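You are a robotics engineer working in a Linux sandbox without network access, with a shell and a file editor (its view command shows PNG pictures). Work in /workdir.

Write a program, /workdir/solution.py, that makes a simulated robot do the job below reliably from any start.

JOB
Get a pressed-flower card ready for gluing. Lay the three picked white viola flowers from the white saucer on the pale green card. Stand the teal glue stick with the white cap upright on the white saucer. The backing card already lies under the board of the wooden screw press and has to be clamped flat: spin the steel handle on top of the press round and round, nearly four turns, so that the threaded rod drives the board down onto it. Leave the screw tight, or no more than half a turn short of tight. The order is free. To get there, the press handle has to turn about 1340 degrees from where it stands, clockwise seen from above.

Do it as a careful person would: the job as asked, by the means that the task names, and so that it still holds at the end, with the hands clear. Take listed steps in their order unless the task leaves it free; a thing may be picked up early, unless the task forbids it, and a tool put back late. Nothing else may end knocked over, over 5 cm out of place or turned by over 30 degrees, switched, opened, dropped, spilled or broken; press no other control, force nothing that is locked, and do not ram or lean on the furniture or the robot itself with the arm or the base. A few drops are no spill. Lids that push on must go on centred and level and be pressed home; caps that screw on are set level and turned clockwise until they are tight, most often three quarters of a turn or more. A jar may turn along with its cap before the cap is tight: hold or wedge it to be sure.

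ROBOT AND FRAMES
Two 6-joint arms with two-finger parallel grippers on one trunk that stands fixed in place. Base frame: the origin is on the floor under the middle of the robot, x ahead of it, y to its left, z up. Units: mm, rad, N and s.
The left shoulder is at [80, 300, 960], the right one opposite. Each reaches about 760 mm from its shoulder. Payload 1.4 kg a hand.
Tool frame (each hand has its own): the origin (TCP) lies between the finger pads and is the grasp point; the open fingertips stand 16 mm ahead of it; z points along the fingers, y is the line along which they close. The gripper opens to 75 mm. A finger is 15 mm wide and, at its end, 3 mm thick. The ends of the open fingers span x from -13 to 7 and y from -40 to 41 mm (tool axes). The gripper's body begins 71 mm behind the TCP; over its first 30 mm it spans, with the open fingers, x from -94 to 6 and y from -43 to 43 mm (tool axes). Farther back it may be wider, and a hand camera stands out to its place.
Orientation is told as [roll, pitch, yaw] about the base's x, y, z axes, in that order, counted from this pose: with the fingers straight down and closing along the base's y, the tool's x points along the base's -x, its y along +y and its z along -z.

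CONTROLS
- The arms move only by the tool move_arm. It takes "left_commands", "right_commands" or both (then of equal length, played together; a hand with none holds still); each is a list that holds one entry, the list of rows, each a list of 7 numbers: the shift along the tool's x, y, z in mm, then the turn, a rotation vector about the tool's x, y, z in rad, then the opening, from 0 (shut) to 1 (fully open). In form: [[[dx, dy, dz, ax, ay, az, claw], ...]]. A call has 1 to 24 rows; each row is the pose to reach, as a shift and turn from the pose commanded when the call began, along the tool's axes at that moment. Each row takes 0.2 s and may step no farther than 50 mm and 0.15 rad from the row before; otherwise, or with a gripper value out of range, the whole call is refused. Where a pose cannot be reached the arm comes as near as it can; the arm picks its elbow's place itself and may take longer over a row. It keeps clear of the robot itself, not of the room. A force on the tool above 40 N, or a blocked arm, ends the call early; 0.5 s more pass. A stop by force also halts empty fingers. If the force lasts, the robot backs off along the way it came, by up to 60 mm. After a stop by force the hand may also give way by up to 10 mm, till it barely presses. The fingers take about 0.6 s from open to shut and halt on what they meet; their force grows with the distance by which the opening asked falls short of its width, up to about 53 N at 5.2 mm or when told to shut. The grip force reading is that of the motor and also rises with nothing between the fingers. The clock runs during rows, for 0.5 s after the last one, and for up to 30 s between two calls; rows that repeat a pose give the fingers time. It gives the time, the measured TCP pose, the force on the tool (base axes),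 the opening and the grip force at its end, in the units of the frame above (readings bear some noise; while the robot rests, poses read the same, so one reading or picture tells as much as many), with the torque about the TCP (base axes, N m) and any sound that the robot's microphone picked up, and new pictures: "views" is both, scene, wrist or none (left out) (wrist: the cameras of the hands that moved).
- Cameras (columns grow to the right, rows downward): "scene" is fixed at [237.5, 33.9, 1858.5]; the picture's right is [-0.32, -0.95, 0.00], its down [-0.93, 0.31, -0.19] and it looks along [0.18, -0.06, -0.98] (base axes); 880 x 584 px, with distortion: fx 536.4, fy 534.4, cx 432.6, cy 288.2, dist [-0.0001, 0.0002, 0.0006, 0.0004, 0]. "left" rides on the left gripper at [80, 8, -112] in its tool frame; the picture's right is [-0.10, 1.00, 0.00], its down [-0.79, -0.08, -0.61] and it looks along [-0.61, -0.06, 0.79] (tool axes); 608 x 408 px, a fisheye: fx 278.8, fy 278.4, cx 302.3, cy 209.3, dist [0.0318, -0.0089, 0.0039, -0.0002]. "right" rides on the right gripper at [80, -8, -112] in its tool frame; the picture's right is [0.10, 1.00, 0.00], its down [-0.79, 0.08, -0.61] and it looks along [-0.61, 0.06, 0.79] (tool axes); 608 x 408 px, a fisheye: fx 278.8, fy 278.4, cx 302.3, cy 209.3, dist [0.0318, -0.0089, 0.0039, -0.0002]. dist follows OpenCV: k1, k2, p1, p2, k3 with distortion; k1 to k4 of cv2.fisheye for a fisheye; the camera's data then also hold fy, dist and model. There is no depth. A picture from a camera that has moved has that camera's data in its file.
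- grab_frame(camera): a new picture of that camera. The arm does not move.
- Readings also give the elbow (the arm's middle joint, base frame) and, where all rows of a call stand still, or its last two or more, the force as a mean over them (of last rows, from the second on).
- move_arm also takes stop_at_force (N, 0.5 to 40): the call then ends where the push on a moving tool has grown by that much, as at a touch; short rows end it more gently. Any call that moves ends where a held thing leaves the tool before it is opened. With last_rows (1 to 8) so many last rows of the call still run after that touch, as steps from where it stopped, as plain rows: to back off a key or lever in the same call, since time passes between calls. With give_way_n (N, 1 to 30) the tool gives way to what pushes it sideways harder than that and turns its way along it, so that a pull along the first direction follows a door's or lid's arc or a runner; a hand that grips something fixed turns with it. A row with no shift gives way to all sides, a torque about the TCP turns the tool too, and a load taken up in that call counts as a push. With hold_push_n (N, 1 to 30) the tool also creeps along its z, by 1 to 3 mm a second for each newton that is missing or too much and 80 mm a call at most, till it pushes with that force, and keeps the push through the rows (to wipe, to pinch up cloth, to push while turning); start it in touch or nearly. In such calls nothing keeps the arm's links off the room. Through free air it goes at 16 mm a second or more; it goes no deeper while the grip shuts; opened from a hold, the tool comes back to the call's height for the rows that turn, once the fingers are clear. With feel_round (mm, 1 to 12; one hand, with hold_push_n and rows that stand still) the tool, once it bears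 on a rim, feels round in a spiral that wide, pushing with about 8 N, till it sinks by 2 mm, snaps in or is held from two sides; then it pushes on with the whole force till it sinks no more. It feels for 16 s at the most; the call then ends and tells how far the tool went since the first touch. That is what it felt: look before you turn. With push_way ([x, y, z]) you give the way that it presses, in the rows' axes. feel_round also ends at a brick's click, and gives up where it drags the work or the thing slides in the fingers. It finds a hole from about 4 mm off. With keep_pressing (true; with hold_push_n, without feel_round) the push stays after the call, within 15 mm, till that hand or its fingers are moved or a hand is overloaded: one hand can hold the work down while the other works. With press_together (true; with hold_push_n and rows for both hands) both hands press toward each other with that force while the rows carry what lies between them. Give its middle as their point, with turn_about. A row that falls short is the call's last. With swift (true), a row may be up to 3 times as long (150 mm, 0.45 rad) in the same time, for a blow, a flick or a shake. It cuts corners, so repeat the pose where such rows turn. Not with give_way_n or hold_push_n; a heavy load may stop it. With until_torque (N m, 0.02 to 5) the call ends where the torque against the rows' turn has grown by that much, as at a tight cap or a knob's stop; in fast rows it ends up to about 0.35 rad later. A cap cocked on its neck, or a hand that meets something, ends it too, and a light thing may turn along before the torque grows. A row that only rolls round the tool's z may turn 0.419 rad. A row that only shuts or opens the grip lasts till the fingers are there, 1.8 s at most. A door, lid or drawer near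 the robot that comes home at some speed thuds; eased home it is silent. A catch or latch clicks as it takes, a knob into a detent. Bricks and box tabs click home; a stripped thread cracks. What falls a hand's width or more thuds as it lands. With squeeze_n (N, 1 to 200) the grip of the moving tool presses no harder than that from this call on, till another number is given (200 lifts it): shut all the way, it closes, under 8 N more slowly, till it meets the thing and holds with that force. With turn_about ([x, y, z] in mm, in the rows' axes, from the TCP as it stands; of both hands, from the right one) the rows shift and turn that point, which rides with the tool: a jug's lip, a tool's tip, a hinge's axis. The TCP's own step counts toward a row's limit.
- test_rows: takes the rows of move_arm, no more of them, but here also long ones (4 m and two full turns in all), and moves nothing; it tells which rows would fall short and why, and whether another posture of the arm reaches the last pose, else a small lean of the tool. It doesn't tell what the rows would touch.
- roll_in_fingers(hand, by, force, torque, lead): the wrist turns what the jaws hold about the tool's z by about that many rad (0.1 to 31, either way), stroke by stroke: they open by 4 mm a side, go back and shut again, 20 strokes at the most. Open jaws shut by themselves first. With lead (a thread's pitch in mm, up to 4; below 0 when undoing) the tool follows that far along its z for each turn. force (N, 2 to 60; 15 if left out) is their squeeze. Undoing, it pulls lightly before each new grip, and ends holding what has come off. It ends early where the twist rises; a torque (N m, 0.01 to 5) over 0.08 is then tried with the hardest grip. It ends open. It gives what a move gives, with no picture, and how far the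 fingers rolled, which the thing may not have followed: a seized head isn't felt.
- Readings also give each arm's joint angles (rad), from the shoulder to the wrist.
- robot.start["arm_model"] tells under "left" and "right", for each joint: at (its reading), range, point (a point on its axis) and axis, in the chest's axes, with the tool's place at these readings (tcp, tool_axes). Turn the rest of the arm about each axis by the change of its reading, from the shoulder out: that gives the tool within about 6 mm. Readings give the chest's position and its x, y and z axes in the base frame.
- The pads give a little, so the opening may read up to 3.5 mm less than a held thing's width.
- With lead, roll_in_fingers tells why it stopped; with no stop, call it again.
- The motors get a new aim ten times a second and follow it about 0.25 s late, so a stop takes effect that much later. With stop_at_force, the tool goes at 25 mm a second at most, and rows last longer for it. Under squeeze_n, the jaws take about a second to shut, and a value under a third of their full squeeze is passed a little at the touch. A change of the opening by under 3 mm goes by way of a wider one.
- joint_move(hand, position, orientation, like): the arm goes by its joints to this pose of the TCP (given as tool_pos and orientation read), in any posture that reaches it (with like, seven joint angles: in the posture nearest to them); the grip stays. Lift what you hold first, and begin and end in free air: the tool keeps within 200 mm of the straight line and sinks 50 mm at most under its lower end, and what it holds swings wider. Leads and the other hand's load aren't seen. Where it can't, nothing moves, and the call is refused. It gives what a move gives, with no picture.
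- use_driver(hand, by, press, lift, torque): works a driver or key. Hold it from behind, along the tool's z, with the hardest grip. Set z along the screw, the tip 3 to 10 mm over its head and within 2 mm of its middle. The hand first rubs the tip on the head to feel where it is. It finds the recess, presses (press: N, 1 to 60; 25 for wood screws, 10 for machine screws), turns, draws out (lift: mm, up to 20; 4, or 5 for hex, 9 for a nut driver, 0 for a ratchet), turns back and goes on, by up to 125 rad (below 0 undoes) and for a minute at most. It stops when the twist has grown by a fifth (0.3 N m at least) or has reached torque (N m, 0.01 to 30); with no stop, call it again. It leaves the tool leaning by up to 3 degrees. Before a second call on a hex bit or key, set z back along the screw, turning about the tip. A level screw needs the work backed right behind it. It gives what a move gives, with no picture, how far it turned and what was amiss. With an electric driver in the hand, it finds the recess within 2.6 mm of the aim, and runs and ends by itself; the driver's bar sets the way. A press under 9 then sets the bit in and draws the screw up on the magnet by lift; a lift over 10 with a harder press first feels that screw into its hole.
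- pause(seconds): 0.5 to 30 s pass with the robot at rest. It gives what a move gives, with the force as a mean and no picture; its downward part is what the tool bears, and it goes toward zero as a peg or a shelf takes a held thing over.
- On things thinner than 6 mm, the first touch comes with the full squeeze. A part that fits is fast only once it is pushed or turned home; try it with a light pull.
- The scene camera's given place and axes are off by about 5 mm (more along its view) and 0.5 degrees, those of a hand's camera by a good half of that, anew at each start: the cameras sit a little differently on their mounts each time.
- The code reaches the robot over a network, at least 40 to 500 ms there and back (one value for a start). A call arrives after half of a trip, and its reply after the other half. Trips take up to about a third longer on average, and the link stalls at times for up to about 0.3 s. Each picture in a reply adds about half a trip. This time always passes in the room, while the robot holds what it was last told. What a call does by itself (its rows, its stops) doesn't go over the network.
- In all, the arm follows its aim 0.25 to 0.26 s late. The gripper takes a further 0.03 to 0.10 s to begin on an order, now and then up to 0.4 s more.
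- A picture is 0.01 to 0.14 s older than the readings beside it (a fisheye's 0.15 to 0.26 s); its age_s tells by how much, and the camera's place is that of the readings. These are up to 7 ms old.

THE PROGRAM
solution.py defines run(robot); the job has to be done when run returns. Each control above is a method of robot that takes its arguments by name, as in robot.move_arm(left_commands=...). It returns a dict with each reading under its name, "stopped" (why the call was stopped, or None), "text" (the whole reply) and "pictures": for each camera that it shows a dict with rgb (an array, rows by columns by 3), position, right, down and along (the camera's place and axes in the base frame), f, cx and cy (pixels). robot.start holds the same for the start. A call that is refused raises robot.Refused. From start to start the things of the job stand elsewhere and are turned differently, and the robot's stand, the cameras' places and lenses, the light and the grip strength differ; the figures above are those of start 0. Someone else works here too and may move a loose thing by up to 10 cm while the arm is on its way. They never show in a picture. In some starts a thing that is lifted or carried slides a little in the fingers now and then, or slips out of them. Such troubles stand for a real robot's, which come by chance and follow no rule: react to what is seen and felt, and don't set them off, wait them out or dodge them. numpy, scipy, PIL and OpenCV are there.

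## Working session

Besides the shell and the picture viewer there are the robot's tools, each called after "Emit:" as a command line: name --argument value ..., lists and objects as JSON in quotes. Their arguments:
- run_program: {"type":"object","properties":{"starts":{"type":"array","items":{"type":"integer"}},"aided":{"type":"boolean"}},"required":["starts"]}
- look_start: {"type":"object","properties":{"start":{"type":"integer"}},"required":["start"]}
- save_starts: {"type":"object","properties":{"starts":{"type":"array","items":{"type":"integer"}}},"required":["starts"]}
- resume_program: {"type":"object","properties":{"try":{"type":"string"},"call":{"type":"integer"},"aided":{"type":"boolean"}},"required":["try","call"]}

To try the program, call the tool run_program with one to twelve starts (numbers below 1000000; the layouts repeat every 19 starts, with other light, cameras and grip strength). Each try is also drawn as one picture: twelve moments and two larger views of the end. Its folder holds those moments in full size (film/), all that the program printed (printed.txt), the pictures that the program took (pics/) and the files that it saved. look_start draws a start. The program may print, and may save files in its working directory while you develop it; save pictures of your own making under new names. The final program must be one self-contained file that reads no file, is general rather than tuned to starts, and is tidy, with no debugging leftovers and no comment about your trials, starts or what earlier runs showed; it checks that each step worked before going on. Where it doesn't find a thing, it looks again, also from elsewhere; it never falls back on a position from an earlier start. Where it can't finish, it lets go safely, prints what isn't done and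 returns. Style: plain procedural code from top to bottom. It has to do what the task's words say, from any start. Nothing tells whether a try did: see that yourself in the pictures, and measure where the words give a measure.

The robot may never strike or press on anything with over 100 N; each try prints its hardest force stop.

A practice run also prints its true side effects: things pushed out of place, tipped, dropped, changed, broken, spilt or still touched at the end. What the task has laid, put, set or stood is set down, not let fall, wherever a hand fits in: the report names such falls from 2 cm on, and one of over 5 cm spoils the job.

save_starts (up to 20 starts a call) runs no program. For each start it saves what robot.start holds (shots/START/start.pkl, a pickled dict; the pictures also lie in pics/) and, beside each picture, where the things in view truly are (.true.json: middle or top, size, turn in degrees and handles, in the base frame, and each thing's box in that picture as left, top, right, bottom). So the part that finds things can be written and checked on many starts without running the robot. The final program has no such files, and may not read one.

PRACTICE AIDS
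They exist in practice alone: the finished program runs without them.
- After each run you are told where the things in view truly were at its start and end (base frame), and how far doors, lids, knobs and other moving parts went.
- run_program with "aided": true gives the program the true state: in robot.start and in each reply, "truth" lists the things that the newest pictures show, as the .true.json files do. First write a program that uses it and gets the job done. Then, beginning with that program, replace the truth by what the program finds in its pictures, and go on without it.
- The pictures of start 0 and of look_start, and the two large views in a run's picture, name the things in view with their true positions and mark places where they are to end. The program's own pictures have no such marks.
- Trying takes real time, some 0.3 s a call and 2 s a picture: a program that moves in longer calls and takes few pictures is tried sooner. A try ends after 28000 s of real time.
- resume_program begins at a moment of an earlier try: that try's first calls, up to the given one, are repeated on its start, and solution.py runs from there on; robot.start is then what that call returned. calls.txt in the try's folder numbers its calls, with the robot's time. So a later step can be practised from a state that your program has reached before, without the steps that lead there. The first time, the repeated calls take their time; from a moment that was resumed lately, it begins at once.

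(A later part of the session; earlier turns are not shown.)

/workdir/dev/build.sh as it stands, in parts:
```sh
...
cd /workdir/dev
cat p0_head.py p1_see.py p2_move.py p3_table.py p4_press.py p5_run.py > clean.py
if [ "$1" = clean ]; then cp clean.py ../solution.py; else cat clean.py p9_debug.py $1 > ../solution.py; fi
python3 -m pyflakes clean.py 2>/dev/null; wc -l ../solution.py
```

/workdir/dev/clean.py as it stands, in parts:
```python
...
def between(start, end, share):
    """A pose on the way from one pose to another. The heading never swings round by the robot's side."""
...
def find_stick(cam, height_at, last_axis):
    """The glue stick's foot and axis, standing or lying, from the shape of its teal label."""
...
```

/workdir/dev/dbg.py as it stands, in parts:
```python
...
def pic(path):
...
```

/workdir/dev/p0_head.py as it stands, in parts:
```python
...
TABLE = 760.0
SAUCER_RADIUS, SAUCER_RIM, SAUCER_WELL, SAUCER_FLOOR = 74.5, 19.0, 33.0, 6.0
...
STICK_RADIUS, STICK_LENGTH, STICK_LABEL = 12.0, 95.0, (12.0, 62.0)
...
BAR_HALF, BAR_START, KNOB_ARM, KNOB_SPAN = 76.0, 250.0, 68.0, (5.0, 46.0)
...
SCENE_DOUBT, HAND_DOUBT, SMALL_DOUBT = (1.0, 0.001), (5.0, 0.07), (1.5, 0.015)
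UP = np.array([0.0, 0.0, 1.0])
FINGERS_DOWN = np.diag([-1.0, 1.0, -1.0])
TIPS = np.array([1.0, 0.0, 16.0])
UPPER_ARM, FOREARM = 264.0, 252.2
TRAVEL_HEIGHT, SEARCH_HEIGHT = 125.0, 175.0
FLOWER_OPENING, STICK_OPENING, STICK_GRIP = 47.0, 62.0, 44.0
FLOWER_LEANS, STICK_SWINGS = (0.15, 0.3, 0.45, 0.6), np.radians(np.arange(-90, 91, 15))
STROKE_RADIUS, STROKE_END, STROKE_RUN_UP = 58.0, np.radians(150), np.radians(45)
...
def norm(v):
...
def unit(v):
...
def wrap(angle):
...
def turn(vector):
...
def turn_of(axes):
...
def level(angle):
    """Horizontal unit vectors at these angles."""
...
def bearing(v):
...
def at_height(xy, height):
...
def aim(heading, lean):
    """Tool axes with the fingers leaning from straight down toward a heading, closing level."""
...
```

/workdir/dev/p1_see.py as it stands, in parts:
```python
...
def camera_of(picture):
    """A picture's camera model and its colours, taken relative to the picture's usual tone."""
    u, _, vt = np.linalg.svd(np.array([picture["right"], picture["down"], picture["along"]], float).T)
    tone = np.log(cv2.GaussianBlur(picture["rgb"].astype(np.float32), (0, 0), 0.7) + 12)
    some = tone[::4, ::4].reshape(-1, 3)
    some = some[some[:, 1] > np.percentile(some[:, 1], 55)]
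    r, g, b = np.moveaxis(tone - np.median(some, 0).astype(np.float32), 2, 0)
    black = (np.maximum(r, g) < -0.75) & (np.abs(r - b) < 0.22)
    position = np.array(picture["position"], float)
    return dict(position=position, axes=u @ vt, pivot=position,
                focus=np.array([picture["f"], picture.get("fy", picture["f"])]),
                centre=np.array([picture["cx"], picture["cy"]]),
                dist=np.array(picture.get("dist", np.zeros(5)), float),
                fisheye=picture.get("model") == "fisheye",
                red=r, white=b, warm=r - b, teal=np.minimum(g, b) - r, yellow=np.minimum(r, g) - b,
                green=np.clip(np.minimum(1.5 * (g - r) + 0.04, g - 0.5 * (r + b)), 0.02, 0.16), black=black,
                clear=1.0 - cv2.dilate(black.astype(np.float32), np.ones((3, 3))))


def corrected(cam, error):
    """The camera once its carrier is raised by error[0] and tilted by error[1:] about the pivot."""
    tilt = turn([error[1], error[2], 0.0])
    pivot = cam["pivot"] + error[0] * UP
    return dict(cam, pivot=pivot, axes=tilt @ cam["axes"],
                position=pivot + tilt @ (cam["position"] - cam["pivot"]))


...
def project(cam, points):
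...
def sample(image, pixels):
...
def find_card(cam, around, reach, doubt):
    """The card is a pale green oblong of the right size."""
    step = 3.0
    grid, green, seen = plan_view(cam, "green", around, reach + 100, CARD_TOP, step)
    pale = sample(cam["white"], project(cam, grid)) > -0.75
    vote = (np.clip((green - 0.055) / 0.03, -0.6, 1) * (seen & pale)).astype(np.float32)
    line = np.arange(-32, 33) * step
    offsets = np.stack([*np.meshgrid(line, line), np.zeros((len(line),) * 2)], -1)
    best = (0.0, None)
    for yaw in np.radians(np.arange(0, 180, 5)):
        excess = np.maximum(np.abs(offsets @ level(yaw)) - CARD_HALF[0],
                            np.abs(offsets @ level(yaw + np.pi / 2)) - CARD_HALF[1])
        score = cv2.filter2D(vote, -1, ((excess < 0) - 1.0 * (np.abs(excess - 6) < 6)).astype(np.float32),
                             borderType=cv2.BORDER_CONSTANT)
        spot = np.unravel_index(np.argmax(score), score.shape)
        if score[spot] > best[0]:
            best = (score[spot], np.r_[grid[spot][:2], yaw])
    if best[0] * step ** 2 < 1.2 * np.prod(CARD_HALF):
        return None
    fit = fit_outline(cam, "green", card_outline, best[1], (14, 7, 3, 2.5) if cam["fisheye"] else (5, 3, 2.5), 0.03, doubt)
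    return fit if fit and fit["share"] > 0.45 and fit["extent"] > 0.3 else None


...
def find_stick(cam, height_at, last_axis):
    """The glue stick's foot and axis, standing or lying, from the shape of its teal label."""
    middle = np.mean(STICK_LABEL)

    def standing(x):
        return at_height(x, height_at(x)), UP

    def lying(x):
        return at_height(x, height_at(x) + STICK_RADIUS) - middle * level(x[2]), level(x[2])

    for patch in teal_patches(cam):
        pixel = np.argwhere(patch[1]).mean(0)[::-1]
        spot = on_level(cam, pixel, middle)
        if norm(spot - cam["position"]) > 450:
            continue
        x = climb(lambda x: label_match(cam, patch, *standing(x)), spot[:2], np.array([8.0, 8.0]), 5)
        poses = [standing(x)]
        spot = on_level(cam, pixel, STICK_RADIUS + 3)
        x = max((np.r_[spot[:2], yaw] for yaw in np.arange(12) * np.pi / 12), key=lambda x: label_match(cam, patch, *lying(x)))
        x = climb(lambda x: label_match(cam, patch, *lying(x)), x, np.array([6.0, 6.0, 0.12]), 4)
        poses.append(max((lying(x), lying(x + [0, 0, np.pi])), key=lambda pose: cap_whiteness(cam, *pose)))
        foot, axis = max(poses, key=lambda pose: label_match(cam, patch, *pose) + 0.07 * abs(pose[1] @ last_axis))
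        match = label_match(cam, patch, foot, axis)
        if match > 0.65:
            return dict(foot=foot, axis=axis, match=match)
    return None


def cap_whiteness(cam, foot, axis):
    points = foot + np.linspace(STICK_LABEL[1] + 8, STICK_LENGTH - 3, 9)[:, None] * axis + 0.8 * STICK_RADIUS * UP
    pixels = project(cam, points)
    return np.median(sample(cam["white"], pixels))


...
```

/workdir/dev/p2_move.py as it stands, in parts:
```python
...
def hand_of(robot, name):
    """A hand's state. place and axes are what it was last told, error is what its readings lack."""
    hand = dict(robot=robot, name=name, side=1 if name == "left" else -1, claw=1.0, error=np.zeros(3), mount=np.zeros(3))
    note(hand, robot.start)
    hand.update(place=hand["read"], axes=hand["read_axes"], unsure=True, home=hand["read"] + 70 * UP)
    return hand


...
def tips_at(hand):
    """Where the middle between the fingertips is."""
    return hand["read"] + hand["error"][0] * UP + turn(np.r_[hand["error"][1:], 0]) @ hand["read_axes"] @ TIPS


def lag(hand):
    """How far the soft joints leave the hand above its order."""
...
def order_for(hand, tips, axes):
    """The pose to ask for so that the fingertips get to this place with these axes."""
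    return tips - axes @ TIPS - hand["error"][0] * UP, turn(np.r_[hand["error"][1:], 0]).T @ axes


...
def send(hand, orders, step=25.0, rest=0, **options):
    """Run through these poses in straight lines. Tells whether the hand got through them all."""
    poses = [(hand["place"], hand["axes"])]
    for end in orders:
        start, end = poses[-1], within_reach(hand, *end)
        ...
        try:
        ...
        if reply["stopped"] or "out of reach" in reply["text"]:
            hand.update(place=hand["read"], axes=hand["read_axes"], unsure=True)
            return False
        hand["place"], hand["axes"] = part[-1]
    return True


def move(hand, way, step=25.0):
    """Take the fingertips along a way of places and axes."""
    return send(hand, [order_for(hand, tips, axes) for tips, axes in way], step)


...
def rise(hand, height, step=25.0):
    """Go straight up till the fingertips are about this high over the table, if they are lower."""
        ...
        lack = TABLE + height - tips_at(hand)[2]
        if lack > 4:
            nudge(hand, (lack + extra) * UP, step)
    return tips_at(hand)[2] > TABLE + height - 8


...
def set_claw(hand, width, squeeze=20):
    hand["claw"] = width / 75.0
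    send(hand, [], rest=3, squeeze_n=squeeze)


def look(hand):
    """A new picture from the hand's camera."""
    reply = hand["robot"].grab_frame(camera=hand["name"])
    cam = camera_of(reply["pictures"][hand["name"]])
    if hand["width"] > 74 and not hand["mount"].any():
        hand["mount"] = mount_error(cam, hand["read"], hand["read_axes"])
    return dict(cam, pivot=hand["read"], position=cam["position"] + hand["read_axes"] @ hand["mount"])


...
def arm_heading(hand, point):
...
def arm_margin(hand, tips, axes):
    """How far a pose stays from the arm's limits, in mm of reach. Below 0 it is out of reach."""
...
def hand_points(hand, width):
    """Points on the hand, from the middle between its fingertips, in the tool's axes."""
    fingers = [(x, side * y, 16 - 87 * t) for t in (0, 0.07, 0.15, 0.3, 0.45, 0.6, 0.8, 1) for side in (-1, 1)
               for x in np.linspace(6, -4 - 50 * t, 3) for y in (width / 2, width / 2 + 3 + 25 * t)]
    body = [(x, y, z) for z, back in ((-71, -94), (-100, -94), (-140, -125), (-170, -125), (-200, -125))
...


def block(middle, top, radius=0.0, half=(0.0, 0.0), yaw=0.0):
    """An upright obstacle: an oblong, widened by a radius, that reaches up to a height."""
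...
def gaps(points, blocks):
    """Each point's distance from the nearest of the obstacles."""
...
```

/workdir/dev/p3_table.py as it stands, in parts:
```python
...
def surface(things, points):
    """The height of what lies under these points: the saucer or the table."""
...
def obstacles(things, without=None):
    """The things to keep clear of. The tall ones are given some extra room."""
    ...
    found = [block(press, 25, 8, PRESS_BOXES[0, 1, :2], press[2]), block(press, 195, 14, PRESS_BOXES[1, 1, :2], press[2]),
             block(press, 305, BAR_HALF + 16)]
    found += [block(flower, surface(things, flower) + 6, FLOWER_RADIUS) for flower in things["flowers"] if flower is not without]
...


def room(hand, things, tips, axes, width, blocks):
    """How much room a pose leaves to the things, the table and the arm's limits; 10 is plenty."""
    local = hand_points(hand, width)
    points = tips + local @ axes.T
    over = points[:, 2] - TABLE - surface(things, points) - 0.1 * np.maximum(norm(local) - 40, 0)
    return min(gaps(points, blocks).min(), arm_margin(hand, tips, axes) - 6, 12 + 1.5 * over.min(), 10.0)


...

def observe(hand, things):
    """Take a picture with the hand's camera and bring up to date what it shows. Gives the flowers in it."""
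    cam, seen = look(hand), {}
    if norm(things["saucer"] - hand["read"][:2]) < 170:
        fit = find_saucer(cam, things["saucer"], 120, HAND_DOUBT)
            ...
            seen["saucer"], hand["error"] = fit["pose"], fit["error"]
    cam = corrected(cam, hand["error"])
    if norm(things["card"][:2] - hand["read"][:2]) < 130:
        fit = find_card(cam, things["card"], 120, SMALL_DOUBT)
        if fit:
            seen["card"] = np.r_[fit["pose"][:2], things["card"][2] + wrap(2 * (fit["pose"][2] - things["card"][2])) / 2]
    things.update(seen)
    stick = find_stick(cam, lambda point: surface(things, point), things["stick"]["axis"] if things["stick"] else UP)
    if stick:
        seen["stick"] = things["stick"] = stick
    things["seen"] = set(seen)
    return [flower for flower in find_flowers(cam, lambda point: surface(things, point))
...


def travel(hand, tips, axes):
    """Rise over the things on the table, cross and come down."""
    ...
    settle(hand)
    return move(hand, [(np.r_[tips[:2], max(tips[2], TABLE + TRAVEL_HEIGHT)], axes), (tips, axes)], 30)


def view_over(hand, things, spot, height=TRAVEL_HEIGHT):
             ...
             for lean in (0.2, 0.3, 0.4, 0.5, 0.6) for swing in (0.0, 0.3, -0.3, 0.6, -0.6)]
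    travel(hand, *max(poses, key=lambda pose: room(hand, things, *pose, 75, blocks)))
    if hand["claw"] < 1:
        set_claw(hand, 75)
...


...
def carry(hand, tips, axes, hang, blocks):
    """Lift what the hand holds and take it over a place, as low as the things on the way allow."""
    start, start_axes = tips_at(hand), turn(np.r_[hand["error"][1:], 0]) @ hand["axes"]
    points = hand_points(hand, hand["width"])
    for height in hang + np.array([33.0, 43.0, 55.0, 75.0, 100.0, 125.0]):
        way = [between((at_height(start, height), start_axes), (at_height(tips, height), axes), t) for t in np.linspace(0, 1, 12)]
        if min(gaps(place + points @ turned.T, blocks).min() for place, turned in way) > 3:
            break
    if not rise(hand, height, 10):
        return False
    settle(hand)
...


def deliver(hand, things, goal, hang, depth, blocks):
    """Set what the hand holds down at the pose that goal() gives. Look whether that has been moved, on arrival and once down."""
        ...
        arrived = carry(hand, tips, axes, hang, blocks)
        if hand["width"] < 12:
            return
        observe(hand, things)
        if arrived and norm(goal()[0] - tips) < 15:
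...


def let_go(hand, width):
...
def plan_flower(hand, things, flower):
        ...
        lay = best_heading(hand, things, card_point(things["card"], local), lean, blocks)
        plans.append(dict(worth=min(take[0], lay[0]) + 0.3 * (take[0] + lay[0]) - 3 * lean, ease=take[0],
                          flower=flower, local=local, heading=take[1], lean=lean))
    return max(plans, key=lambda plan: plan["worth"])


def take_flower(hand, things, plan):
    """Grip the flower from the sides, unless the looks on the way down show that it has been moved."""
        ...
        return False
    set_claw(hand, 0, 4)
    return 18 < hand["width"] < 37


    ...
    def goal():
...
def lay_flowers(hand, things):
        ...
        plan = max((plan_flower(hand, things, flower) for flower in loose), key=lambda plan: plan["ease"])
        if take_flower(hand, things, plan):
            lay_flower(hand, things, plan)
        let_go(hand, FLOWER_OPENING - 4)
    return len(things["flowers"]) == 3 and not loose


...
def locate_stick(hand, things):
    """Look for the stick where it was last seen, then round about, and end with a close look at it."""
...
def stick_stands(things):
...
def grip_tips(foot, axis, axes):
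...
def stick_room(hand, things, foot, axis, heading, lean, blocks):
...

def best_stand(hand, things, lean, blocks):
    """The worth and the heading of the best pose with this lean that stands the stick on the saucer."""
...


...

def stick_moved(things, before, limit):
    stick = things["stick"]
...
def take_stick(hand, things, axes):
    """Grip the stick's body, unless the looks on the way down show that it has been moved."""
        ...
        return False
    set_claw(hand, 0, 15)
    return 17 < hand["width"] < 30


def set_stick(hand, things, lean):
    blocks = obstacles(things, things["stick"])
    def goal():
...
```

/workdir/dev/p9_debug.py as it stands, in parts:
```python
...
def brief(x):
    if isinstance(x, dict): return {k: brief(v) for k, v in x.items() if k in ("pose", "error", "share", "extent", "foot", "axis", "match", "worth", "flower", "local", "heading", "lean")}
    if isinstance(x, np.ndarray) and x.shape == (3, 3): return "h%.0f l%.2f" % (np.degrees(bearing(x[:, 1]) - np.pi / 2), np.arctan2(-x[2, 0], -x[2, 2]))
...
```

```bash
cd /workdir/dev; mkdir -p old/v13; cp p*.py old/v13/; python3 - <<'EOF'
def edit(f, pairs):
    s=open(f).read()
    for a,b in pairs:
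        assert s.count(a)==1,(f,a,s.count(a))
        s=s.replace(a,b)
    open(f,'w').write(s)

edit('p0_head.py',[
('''TIPS = np.array([1.0, 0.0, 16.0])
UPPER_ARM, FOREARM = 264.0, 252.2
''','''TIPS, FROM_WRIST = np.array([1.0, 0.0, 16.0]), np.array([44.0, 0.0, 210.0])
UPPER_ARM, FOREARM = 264.0, 252.2
TRUNK_HALF, TRUNK_TOP = (158.0, 500.0), 120.0
NO_ROOM = -10.0
'''),
('(0.15, 0.3, 0.45, 0.6), np','(0.15, 0.3, 0.45, 0.6, 0.75), np'),
])

edit('p1_see.py',[
]) if False else None
s=open('p0_head.py').read()+open('p1_see.py').read()
print('camera_of' in open('p1_see.py').read())
edit('p1_see.py',[
('axes=u @ vt, pivot=position,','axes=u @ vt, pivot=position, lever=np.zeros(3),'),
('''def corrected(cam, error):
    """The camera once its carrier is raised by error[0] and tilted by error[1:] about the pivot."""
    tilt = turn([error[1], error[2], 0.0])
    pivot = cam["pivot"] + error[0] * UP
''','''def effect(error, lever):
    """The lift and the tilt that an error in height (error[0]) and tilt (error[1:]) gives at the end of a lever."""
    return (error[0] + error[1] * lever[1] - error[2] * lever[0]) * UP, turn([error[1], error[2], 0.0])


def corrected(cam, error):
    """The camera where it is if its carrier has this error."""
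    lift, tilt = effect(error, cam["lever"])
    pivot = cam["pivot"] + lift
'''),
('''fit["share"] > 0.45 and fit["extent"] > 0.3''','''fit["share"] > (0.75 if cam["fisheye"] else 0.45) and fit["extent"] > 0.3'''),
('key=lambda pose: cap_whiteness(cam, *pose)','key=lambda pose: cap_contrast(cam, *pose)'),
('''def cap_whiteness(cam, foot, axis):
    points = foot + np.linspace(STICK_LABEL[1] + 8, STICK_LENGTH - 3, 9)[:, None] * axis + 0.8 * STICK_RADIUS * UP
    pixels = project(cam, points)
    return np.median(sample(cam["white"], pixels))
''','''def cap_contrast(cam, foot, axis):
    """How clearly the sides of the white cap show where a stick with this foot and axis has them."""
    side = unit(np.cross(axis, cam["position"] - foot))
    along = foot + np.linspace(STICK_LENGTH - 15, STICK_LENGTH - 5, 9)[:, None, None, None] * axis
    pixels = project(cam, along + np.outer([-1, 1], STICK_RADIUS + np.linspace(-6, 6, 13))[..., None] * side)
    profiles = np.median(sample(cam["white"], pixels), 0)
    return np.mean(np.ptp(profiles, axis=1)[(sample(cam["clear"], pixels) > 0.9).all((0, 2))].tolist() or [0.15])
'''),
])

edit('p2_move.py',[
('''    hand = dict(robot=robot, name=name, side=1 if name == "left" else -1, claw=1.0, error=np.zeros(3), mount=np.zeros(3))
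''','''    hand = dict(robot=robot, name=name, side=1 if name == "left" else -1, claw=1.0, lost=False,
                error=np.zeros(3), mount=np.zeros(3), shunned=[])
'''),
('''    return hand["read"] + hand["error"][0] * UP + turn(np.r_[hand["error"][1:], 0]) @ hand["read_axes"] @ TIPS
''','''    lift, tilt = effect(hand["error"], hand["read_axes"] @ FROM_WRIST)
    return hand["read"] + lift + tilt @ hand["read_axes"] @ TIPS
'''),
('''    return tips - axes @ TIPS - hand["error"][0] * UP, turn(np.r_[hand["error"][1:], 0]).T @ axes
''','''    told = effect(hand["error"], np.zeros(3))[1].T @ axes
    return tips - axes @ TIPS - effect(hand["error"], told @ FROM_WRIST)[0], told
'''),
('''            hand.update(place=hand["read"], axes=hand["read_axes"], unsure=True)
            return False
''','''            hand.update(place=hand["read"], axes=hand["read_axes"], unsure=True, lost="left the tool" in reply["text"])
            return False
'''),
('''    """Take the fingertips along a way of places and axes."""
    return send(hand, [order_for(hand, tips, axes) for tips, axes in way], step)
''','''    """Take the fingertips along a way of places and axes. An end that they don't get to is shunned from then on."""
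    arrived = send(hand, [order_for(hand, tips, axes) for tips, axes in way], step) and lag(hand) < 25
    if not arrived and not hand["lost"]:
        hand["shunned"].append(way[-1])
    return arrived
'''),
('''        if lack > 4:
''','''        if lack > 4 and not hand["lost"]:
'''),
('''    hand["claw"] = width / 75.0
    send(hand, [], rest=3, squeeze_n=squeeze)
''','''    hand["claw"] = width / 75.0
    send(hand, [], rest=3, squeeze_n=squeeze)
    hand["lost"] = False
'''),
('''    return dict(cam, pivot=hand["read"], position=cam["position"] + hand["read_axes"] @ hand["mount"])
''','''    return dict(cam, pivot=hand["read"], lever=hand["read_axes"] @ FROM_WRIST,
                position=cam["position"] + hand["read_axes"] @ hand["mount"])
'''),
('''for x in np.linspace(6, -4 - 50 * t, 3) for y in (width / 2, width / 2 + 3 + 25 * t)]''',
 '''for x in np.linspace(6, -4 - 68 * t, 3) for y in (width / 2, width / 2 + 3 + min(30 * t, 25))]'''),
])

edit('p3_table.py',[
('''             block(press, 305, BAR_HALF + 16)]''','''             block(press, 305, BAR_HALF + 16), block((0.0, 0.0), TRUNK_TOP, 0.0, TRUNK_HALF)]'''),
('''    local = hand_points(hand, width)
    points = tips + local @ axes.T
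''','''    if any(norm(tips[:2] - place[:2]) < 30 and norm(turn_of(axes.T @ turned)) < 0.25 for place, turned in hand["shunned"]):
        return 2 * NO_ROOM
    local = hand_points(hand, width)
    points = tips + local @ axes.T
'''),
('''    cam = corrected(cam, hand["error"])
    if norm(things["card"][:2] - hand["read"][:2]) < 130:
        fit = find_card(cam, things["card"], 120, SMALL_DOUBT)
        if fit:
            seen["card"] = np.r_[fit["pose"][:2], things["card"][2] + wrap(2 * (fit["pose"][2] - things["card"][2])) / 2]
    things.update(seen)
''','''    if norm(things["card"][:2] - hand["read"][:2]) < 130:
        fit = find_card(corrected(cam, hand["error"]), things["card"], 120, SMALL_DOUBT)
        if fit:
            if not seen and fit["extent"] > 0.5:
                hand["error"] = hand["error"] + fit["error"]
            seen["card"] = np.r_[fit["pose"][:2], things["card"][2] + wrap(2 * (fit["pose"][2] - things["card"][2])) / 2]
    cam = corrected(cam, hand["error"])
    things.update(seen)
'''),
('''    return move(hand, [(np.r_[tips[:2], max(tips[2], TABLE + TRAVEL_HEIGHT)], axes), (tips, axes)], 30)
''','''    top = np.r_[tips[:2], max(tips[2], TABLE + TRAVEL_HEIGHT)]
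    top_axes = axes if arm_margin(hand, top, axes) > 0 else aim(bearing(axes[:, 1]) - np.pi / 2, 0.3)
    return move(hand, [(top, top_axes), (tips, axes)], 30)
'''),
('''    travel(hand, *max(poses, key=lambda pose: room(hand, things, *pose, 75, blocks)))
''','''    rooms = [room(hand, things, *pose, 75, blocks) for pose in poses]
    if max(rooms) > NO_ROOM:
        travel(hand, *poses[np.argmax(rooms)])
'''),
('''turn(np.r_[hand["error"][1:], 0]) @ hand["axes"]''','''effect(hand["error"], np.zeros(3))[1] @ hand["axes"]'''),
('''    if not rise(hand, height, 10):
''','''    if not rise(hand, height, 10) or hand["lost"]:
'''),
('''        if hand["width"] < 12:
            return
''','''        if hand["lost"] or hand["width"] < 12:
            return
'''),
('''            observe(hand, things)
            if norm(goal()[0] - tips) < 15:
                return
''','''            observe(hand, things)
            if hand["lost"] or norm(goal()[0] - tips) < 15:
                return
'''),
('''        plans.append(dict(worth=min(take[0], lay[0]) + 0.3 * (take[0] + lay[0]) - 3 * lean, ease=take[0],
''','''        plans.append(dict(worth=min(take[0], lay[0]) + 0.3 * (take[0] + lay[0]) - 3 * lean, ease=take[0],
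'''),
('''        if take_flower(hand, things, plan):
''','''        if plan["ease"] < NO_ROOM:
            break
        if take_flower(hand, things, plan):
'''),
('''    return len(things["flowers"]) == 3 and not loose
''',''),
])
s=open('p3_table.py').read()
a=s.index('def best_stand('); b=s.index('def stick_moved(')
s=s[:a]+'''def crosswise(hand, things, axis):
    """Whether a lying stick with this axis points across the arm, with its cap toward the robot's middle."""
    return axis @ level(arm_heading(hand, things["saucer"]) - hand["side"] * np.pi / 2) > 0.9


def best_rest(hand, things, held, lean, blocks):
    """The worth, the place and the axes of the best pose with this lean that puts the stick in the saucer's middle.

    held is the stick's axis in the tool's axes. The stick is to stand or to lie crosswise.
    Leaning far, the hand keeps to the side of the robot's middle.
    """
    options = []
    for swing in STICK_SWINGS:
        heading = arm_heading(hand, things["saucer"]) + swing
        axes = aim(heading, lean)
        axis = axes @ held
        foot = at_height(things["saucer"], SAUCER_FLOOR) + (1 - axis[2]) * ((STICK_RADIUS + 4) * UP - STICK_LENGTH / 2 * axis)
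        if (axis[2] > 0.9 or crosswise(hand, things, axis)) and (lean < 0.8 or swing * hand["side"] >= 0):
            options.append((stick_room(hand, things, foot, axis, heading, lean, blocks), grip_tips(foot, axis, axes), axes))
    return max(options, key=lambda option: option[0])


def plan_stick(hand, things):
    """The best way to take the stick and put it down.

    One that has fallen over is first laid crosswise in the saucer. From there the wrist can tip it upright.
    """
    stick = things["stick"]
    foot, axis, blocks = stick["foot"], stick["axis"], obstacles(things, stick)
    if axis[2] > 0.9:
        ways = [(heading, lean, lean) for heading in arm_heading(hand, foot) + STICK_SWINGS for lean in (0.15, 0.3, 0.45)]
    elif crosswise(hand, things, axis) and norm((foot + STICK_LENGTH / 2 * axis)[:2] - things["saucer"]) < 18:
        ways = [(bearing(axis), lean, lean + np.pi / 2) for lean in (-0.5, -0.6)]
    else:
        ways = [(bearing(axis) + half, lean, lean) for half in (0, np.pi) for lean in (0.0, 0.15, 0.3, 0.45, 0.6)]
    plans = []
    for heading, lean, end_lean in ways:
        held = axis @ aim(heading, lean)
        take, rest = stick_room(hand, things, foot, axis, heading, lean, blocks), best_rest(hand, things, held, end_lean, blocks)[0]
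        plans.append(dict(worth=min(take, rest) + 0.1 * (take + rest) - abs(lean), ease=min(take, rest),
                          axes=aim(heading, lean), held=held, lean=end_lean))
    return max(plans, key=lambda plan: plan["worth"])


'''+s[b:]
a=s.index('def set_stick(')
s=s[:a]+'''def set_stick(hand, things, plan):
    blocks = obstacles(things, things["stick"])
    _, tips, axes = best_rest(hand, things, plan["held"], plan["lean"], blocks)
    deliver(hand, things, lambda: best_rest(hand, things, plan["held"], plan["lean"], blocks)[1:],
            tips[2] - TABLE - SAUCER_FLOOR, 12, blocks)
    here, axis = tips_at(hand), axes @ plan["held"]
    things["stick"] = dict(foot=at_height(here - STICK_GRIP * axis, surface(things, here)), axis=axis)


def stand_stick(hand, things):
    """Move the glue stick till it is seen standing in the middle of the saucer."""
    for attempt in range(8):
        if not locate_stick(hand, things):
            return False
        plan = None if stick_stands(things) or attempt == 7 else plan_stick(hand, things)
        if not plan or plan["ease"] < NO_ROOM:
            break
        if take_stick(hand, things, plan["axes"]):
            set_stick(hand, things, plan)
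        let_go(hand, STICK_OPENING)
    return stick_stands(things)
'''
open('p3_table.py','w').write(s)
edit('p9_debug.py',[('"heading", "lean")','"heading", "lean", "ease", "axes")')])
EOF
grep -n "error" p4_press.py; ./build.sh clean
```

```text
True
37:        knob = fit and find_knob(corrected(cam, fit["error"]), fit["pose"], bar_height(turned))
42:            hand["error"] = fit["error"]
1182 ../solution.py
```

```bash
cd /workdir/dev; python3 - <<'EOF'
def edit(f, pairs):
    s=open(f).read()
    for a,b in pairs:
        assert s.count(a)==1,(f,a,s.count(a))
        s=s.replace(a,b)
    open(f,'w').write(s)
edit('p2_move.py',[
('''def look(hand):''','''def grip(hand, pose, squeeze, least, most):
    """Shut the fingers. Tells whether they hold a thing of the right width; if not, the pose is shunned."""
    set_claw(hand, 0, squeeze)
    held = least < hand["width"] < most
    if not held:
        hand["shunned"].append(pose)
    return held


def look(hand):'''),
])
edit('p3_table.py',[
('''    set_claw(hand, 0, 4)
    return 18 < hand["width"] < 37
''','''    return grip(hand, (flower, axes), 4, 18, 37)
'''),
('''    set_claw(hand, 0, 15)
    return 17 < hand["width"] < 30
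''','''    return grip(hand, (tips, axes), 15, 17, 30)
'''),
('''    points = hand_points(hand, hand["width"])
    for height in hang + np.array([33.0, 43.0, 55.0, 75.0, 100.0, 125.0]):
        way = [between((at_height(start, height), start_axes), (at_height(tips, height), axes), t) for t in np.linspace(0, 1, 12)]
        if min(gaps(place + points @ turned.T, blocks).min() for place, turned in way) > 3:
            break
''','''    points, enough = hand_points(hand, hand["width"]), 3.0
    for height in hang + np.array([33.0, 43.0, 55.0, 75.0, 100.0, 125.0]):
        way = [between((at_height(start, height), start_axes), (at_height(tips, height), axes), t) for t in np.linspace(0, 1, 12)]
        rooms = [gaps(place + points @ turned.T, blocks).min() for place, turned in way]
        enough = min(enough, rooms[0] - 2, rooms[-1] - 2)
        if min(rooms) > enough:
            break
'''),
])
EOF
cat > t36.py <<'EOF'
exec(open('dbg.py').read())
import re
np.set_printoptions(precision=2)
for d in sys.argv[1:]:
    tr=open(d+'/trace.txt').read()
    blocks=tr.split('PIC left')[1:]
    files=sorted(glob.glob(d+'/pics/*_left.png'))[1:]
    err=np.zeros(3); sau=None; out=[]
    for f,b in zip(files,blocks):
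        b=b.split('    send')[0]
        m=re.search(r"find_saucer \{'pose': \[(.*?)\], 'error': \[(.*?)\]",b)
        if m: sau=np.array(eval(m.group(1))); err=np.array(eval(m.group(2)))
        m=re.search(r'true glue stick \[(.*?)\].*\n.*true glue stick cap \[(.*?)\]',b)
        if not m: continue
        a=unit(np.array(eval(m.group(2)))-np.array(eval(m.group(1))))
        if a[2]>0.5: continue
        c=corrected(pic(f),err)
        s=find_stick(c,lambda p: surface(dict(saucer=sau),p),UP)
        if not s: out.append('%s none'%f[-12:-9]); continue
        mid=s['foot']+37*s['axis']
        out.append('%s %+.1f %.2f/%.2f'%(f[-12:-9],s['axis']@a,cap_contrast(c,s['foot'],s['axis']),cap_contrast(c,mid+37*s['axis'],-s['axis'])))
    print(d[8:],' | '.join(out[:12]))
EOF
python3 t36.py ../runs/012_*
```

```text
012_start0 
012_start1 
012_start2 
012_start3 
```

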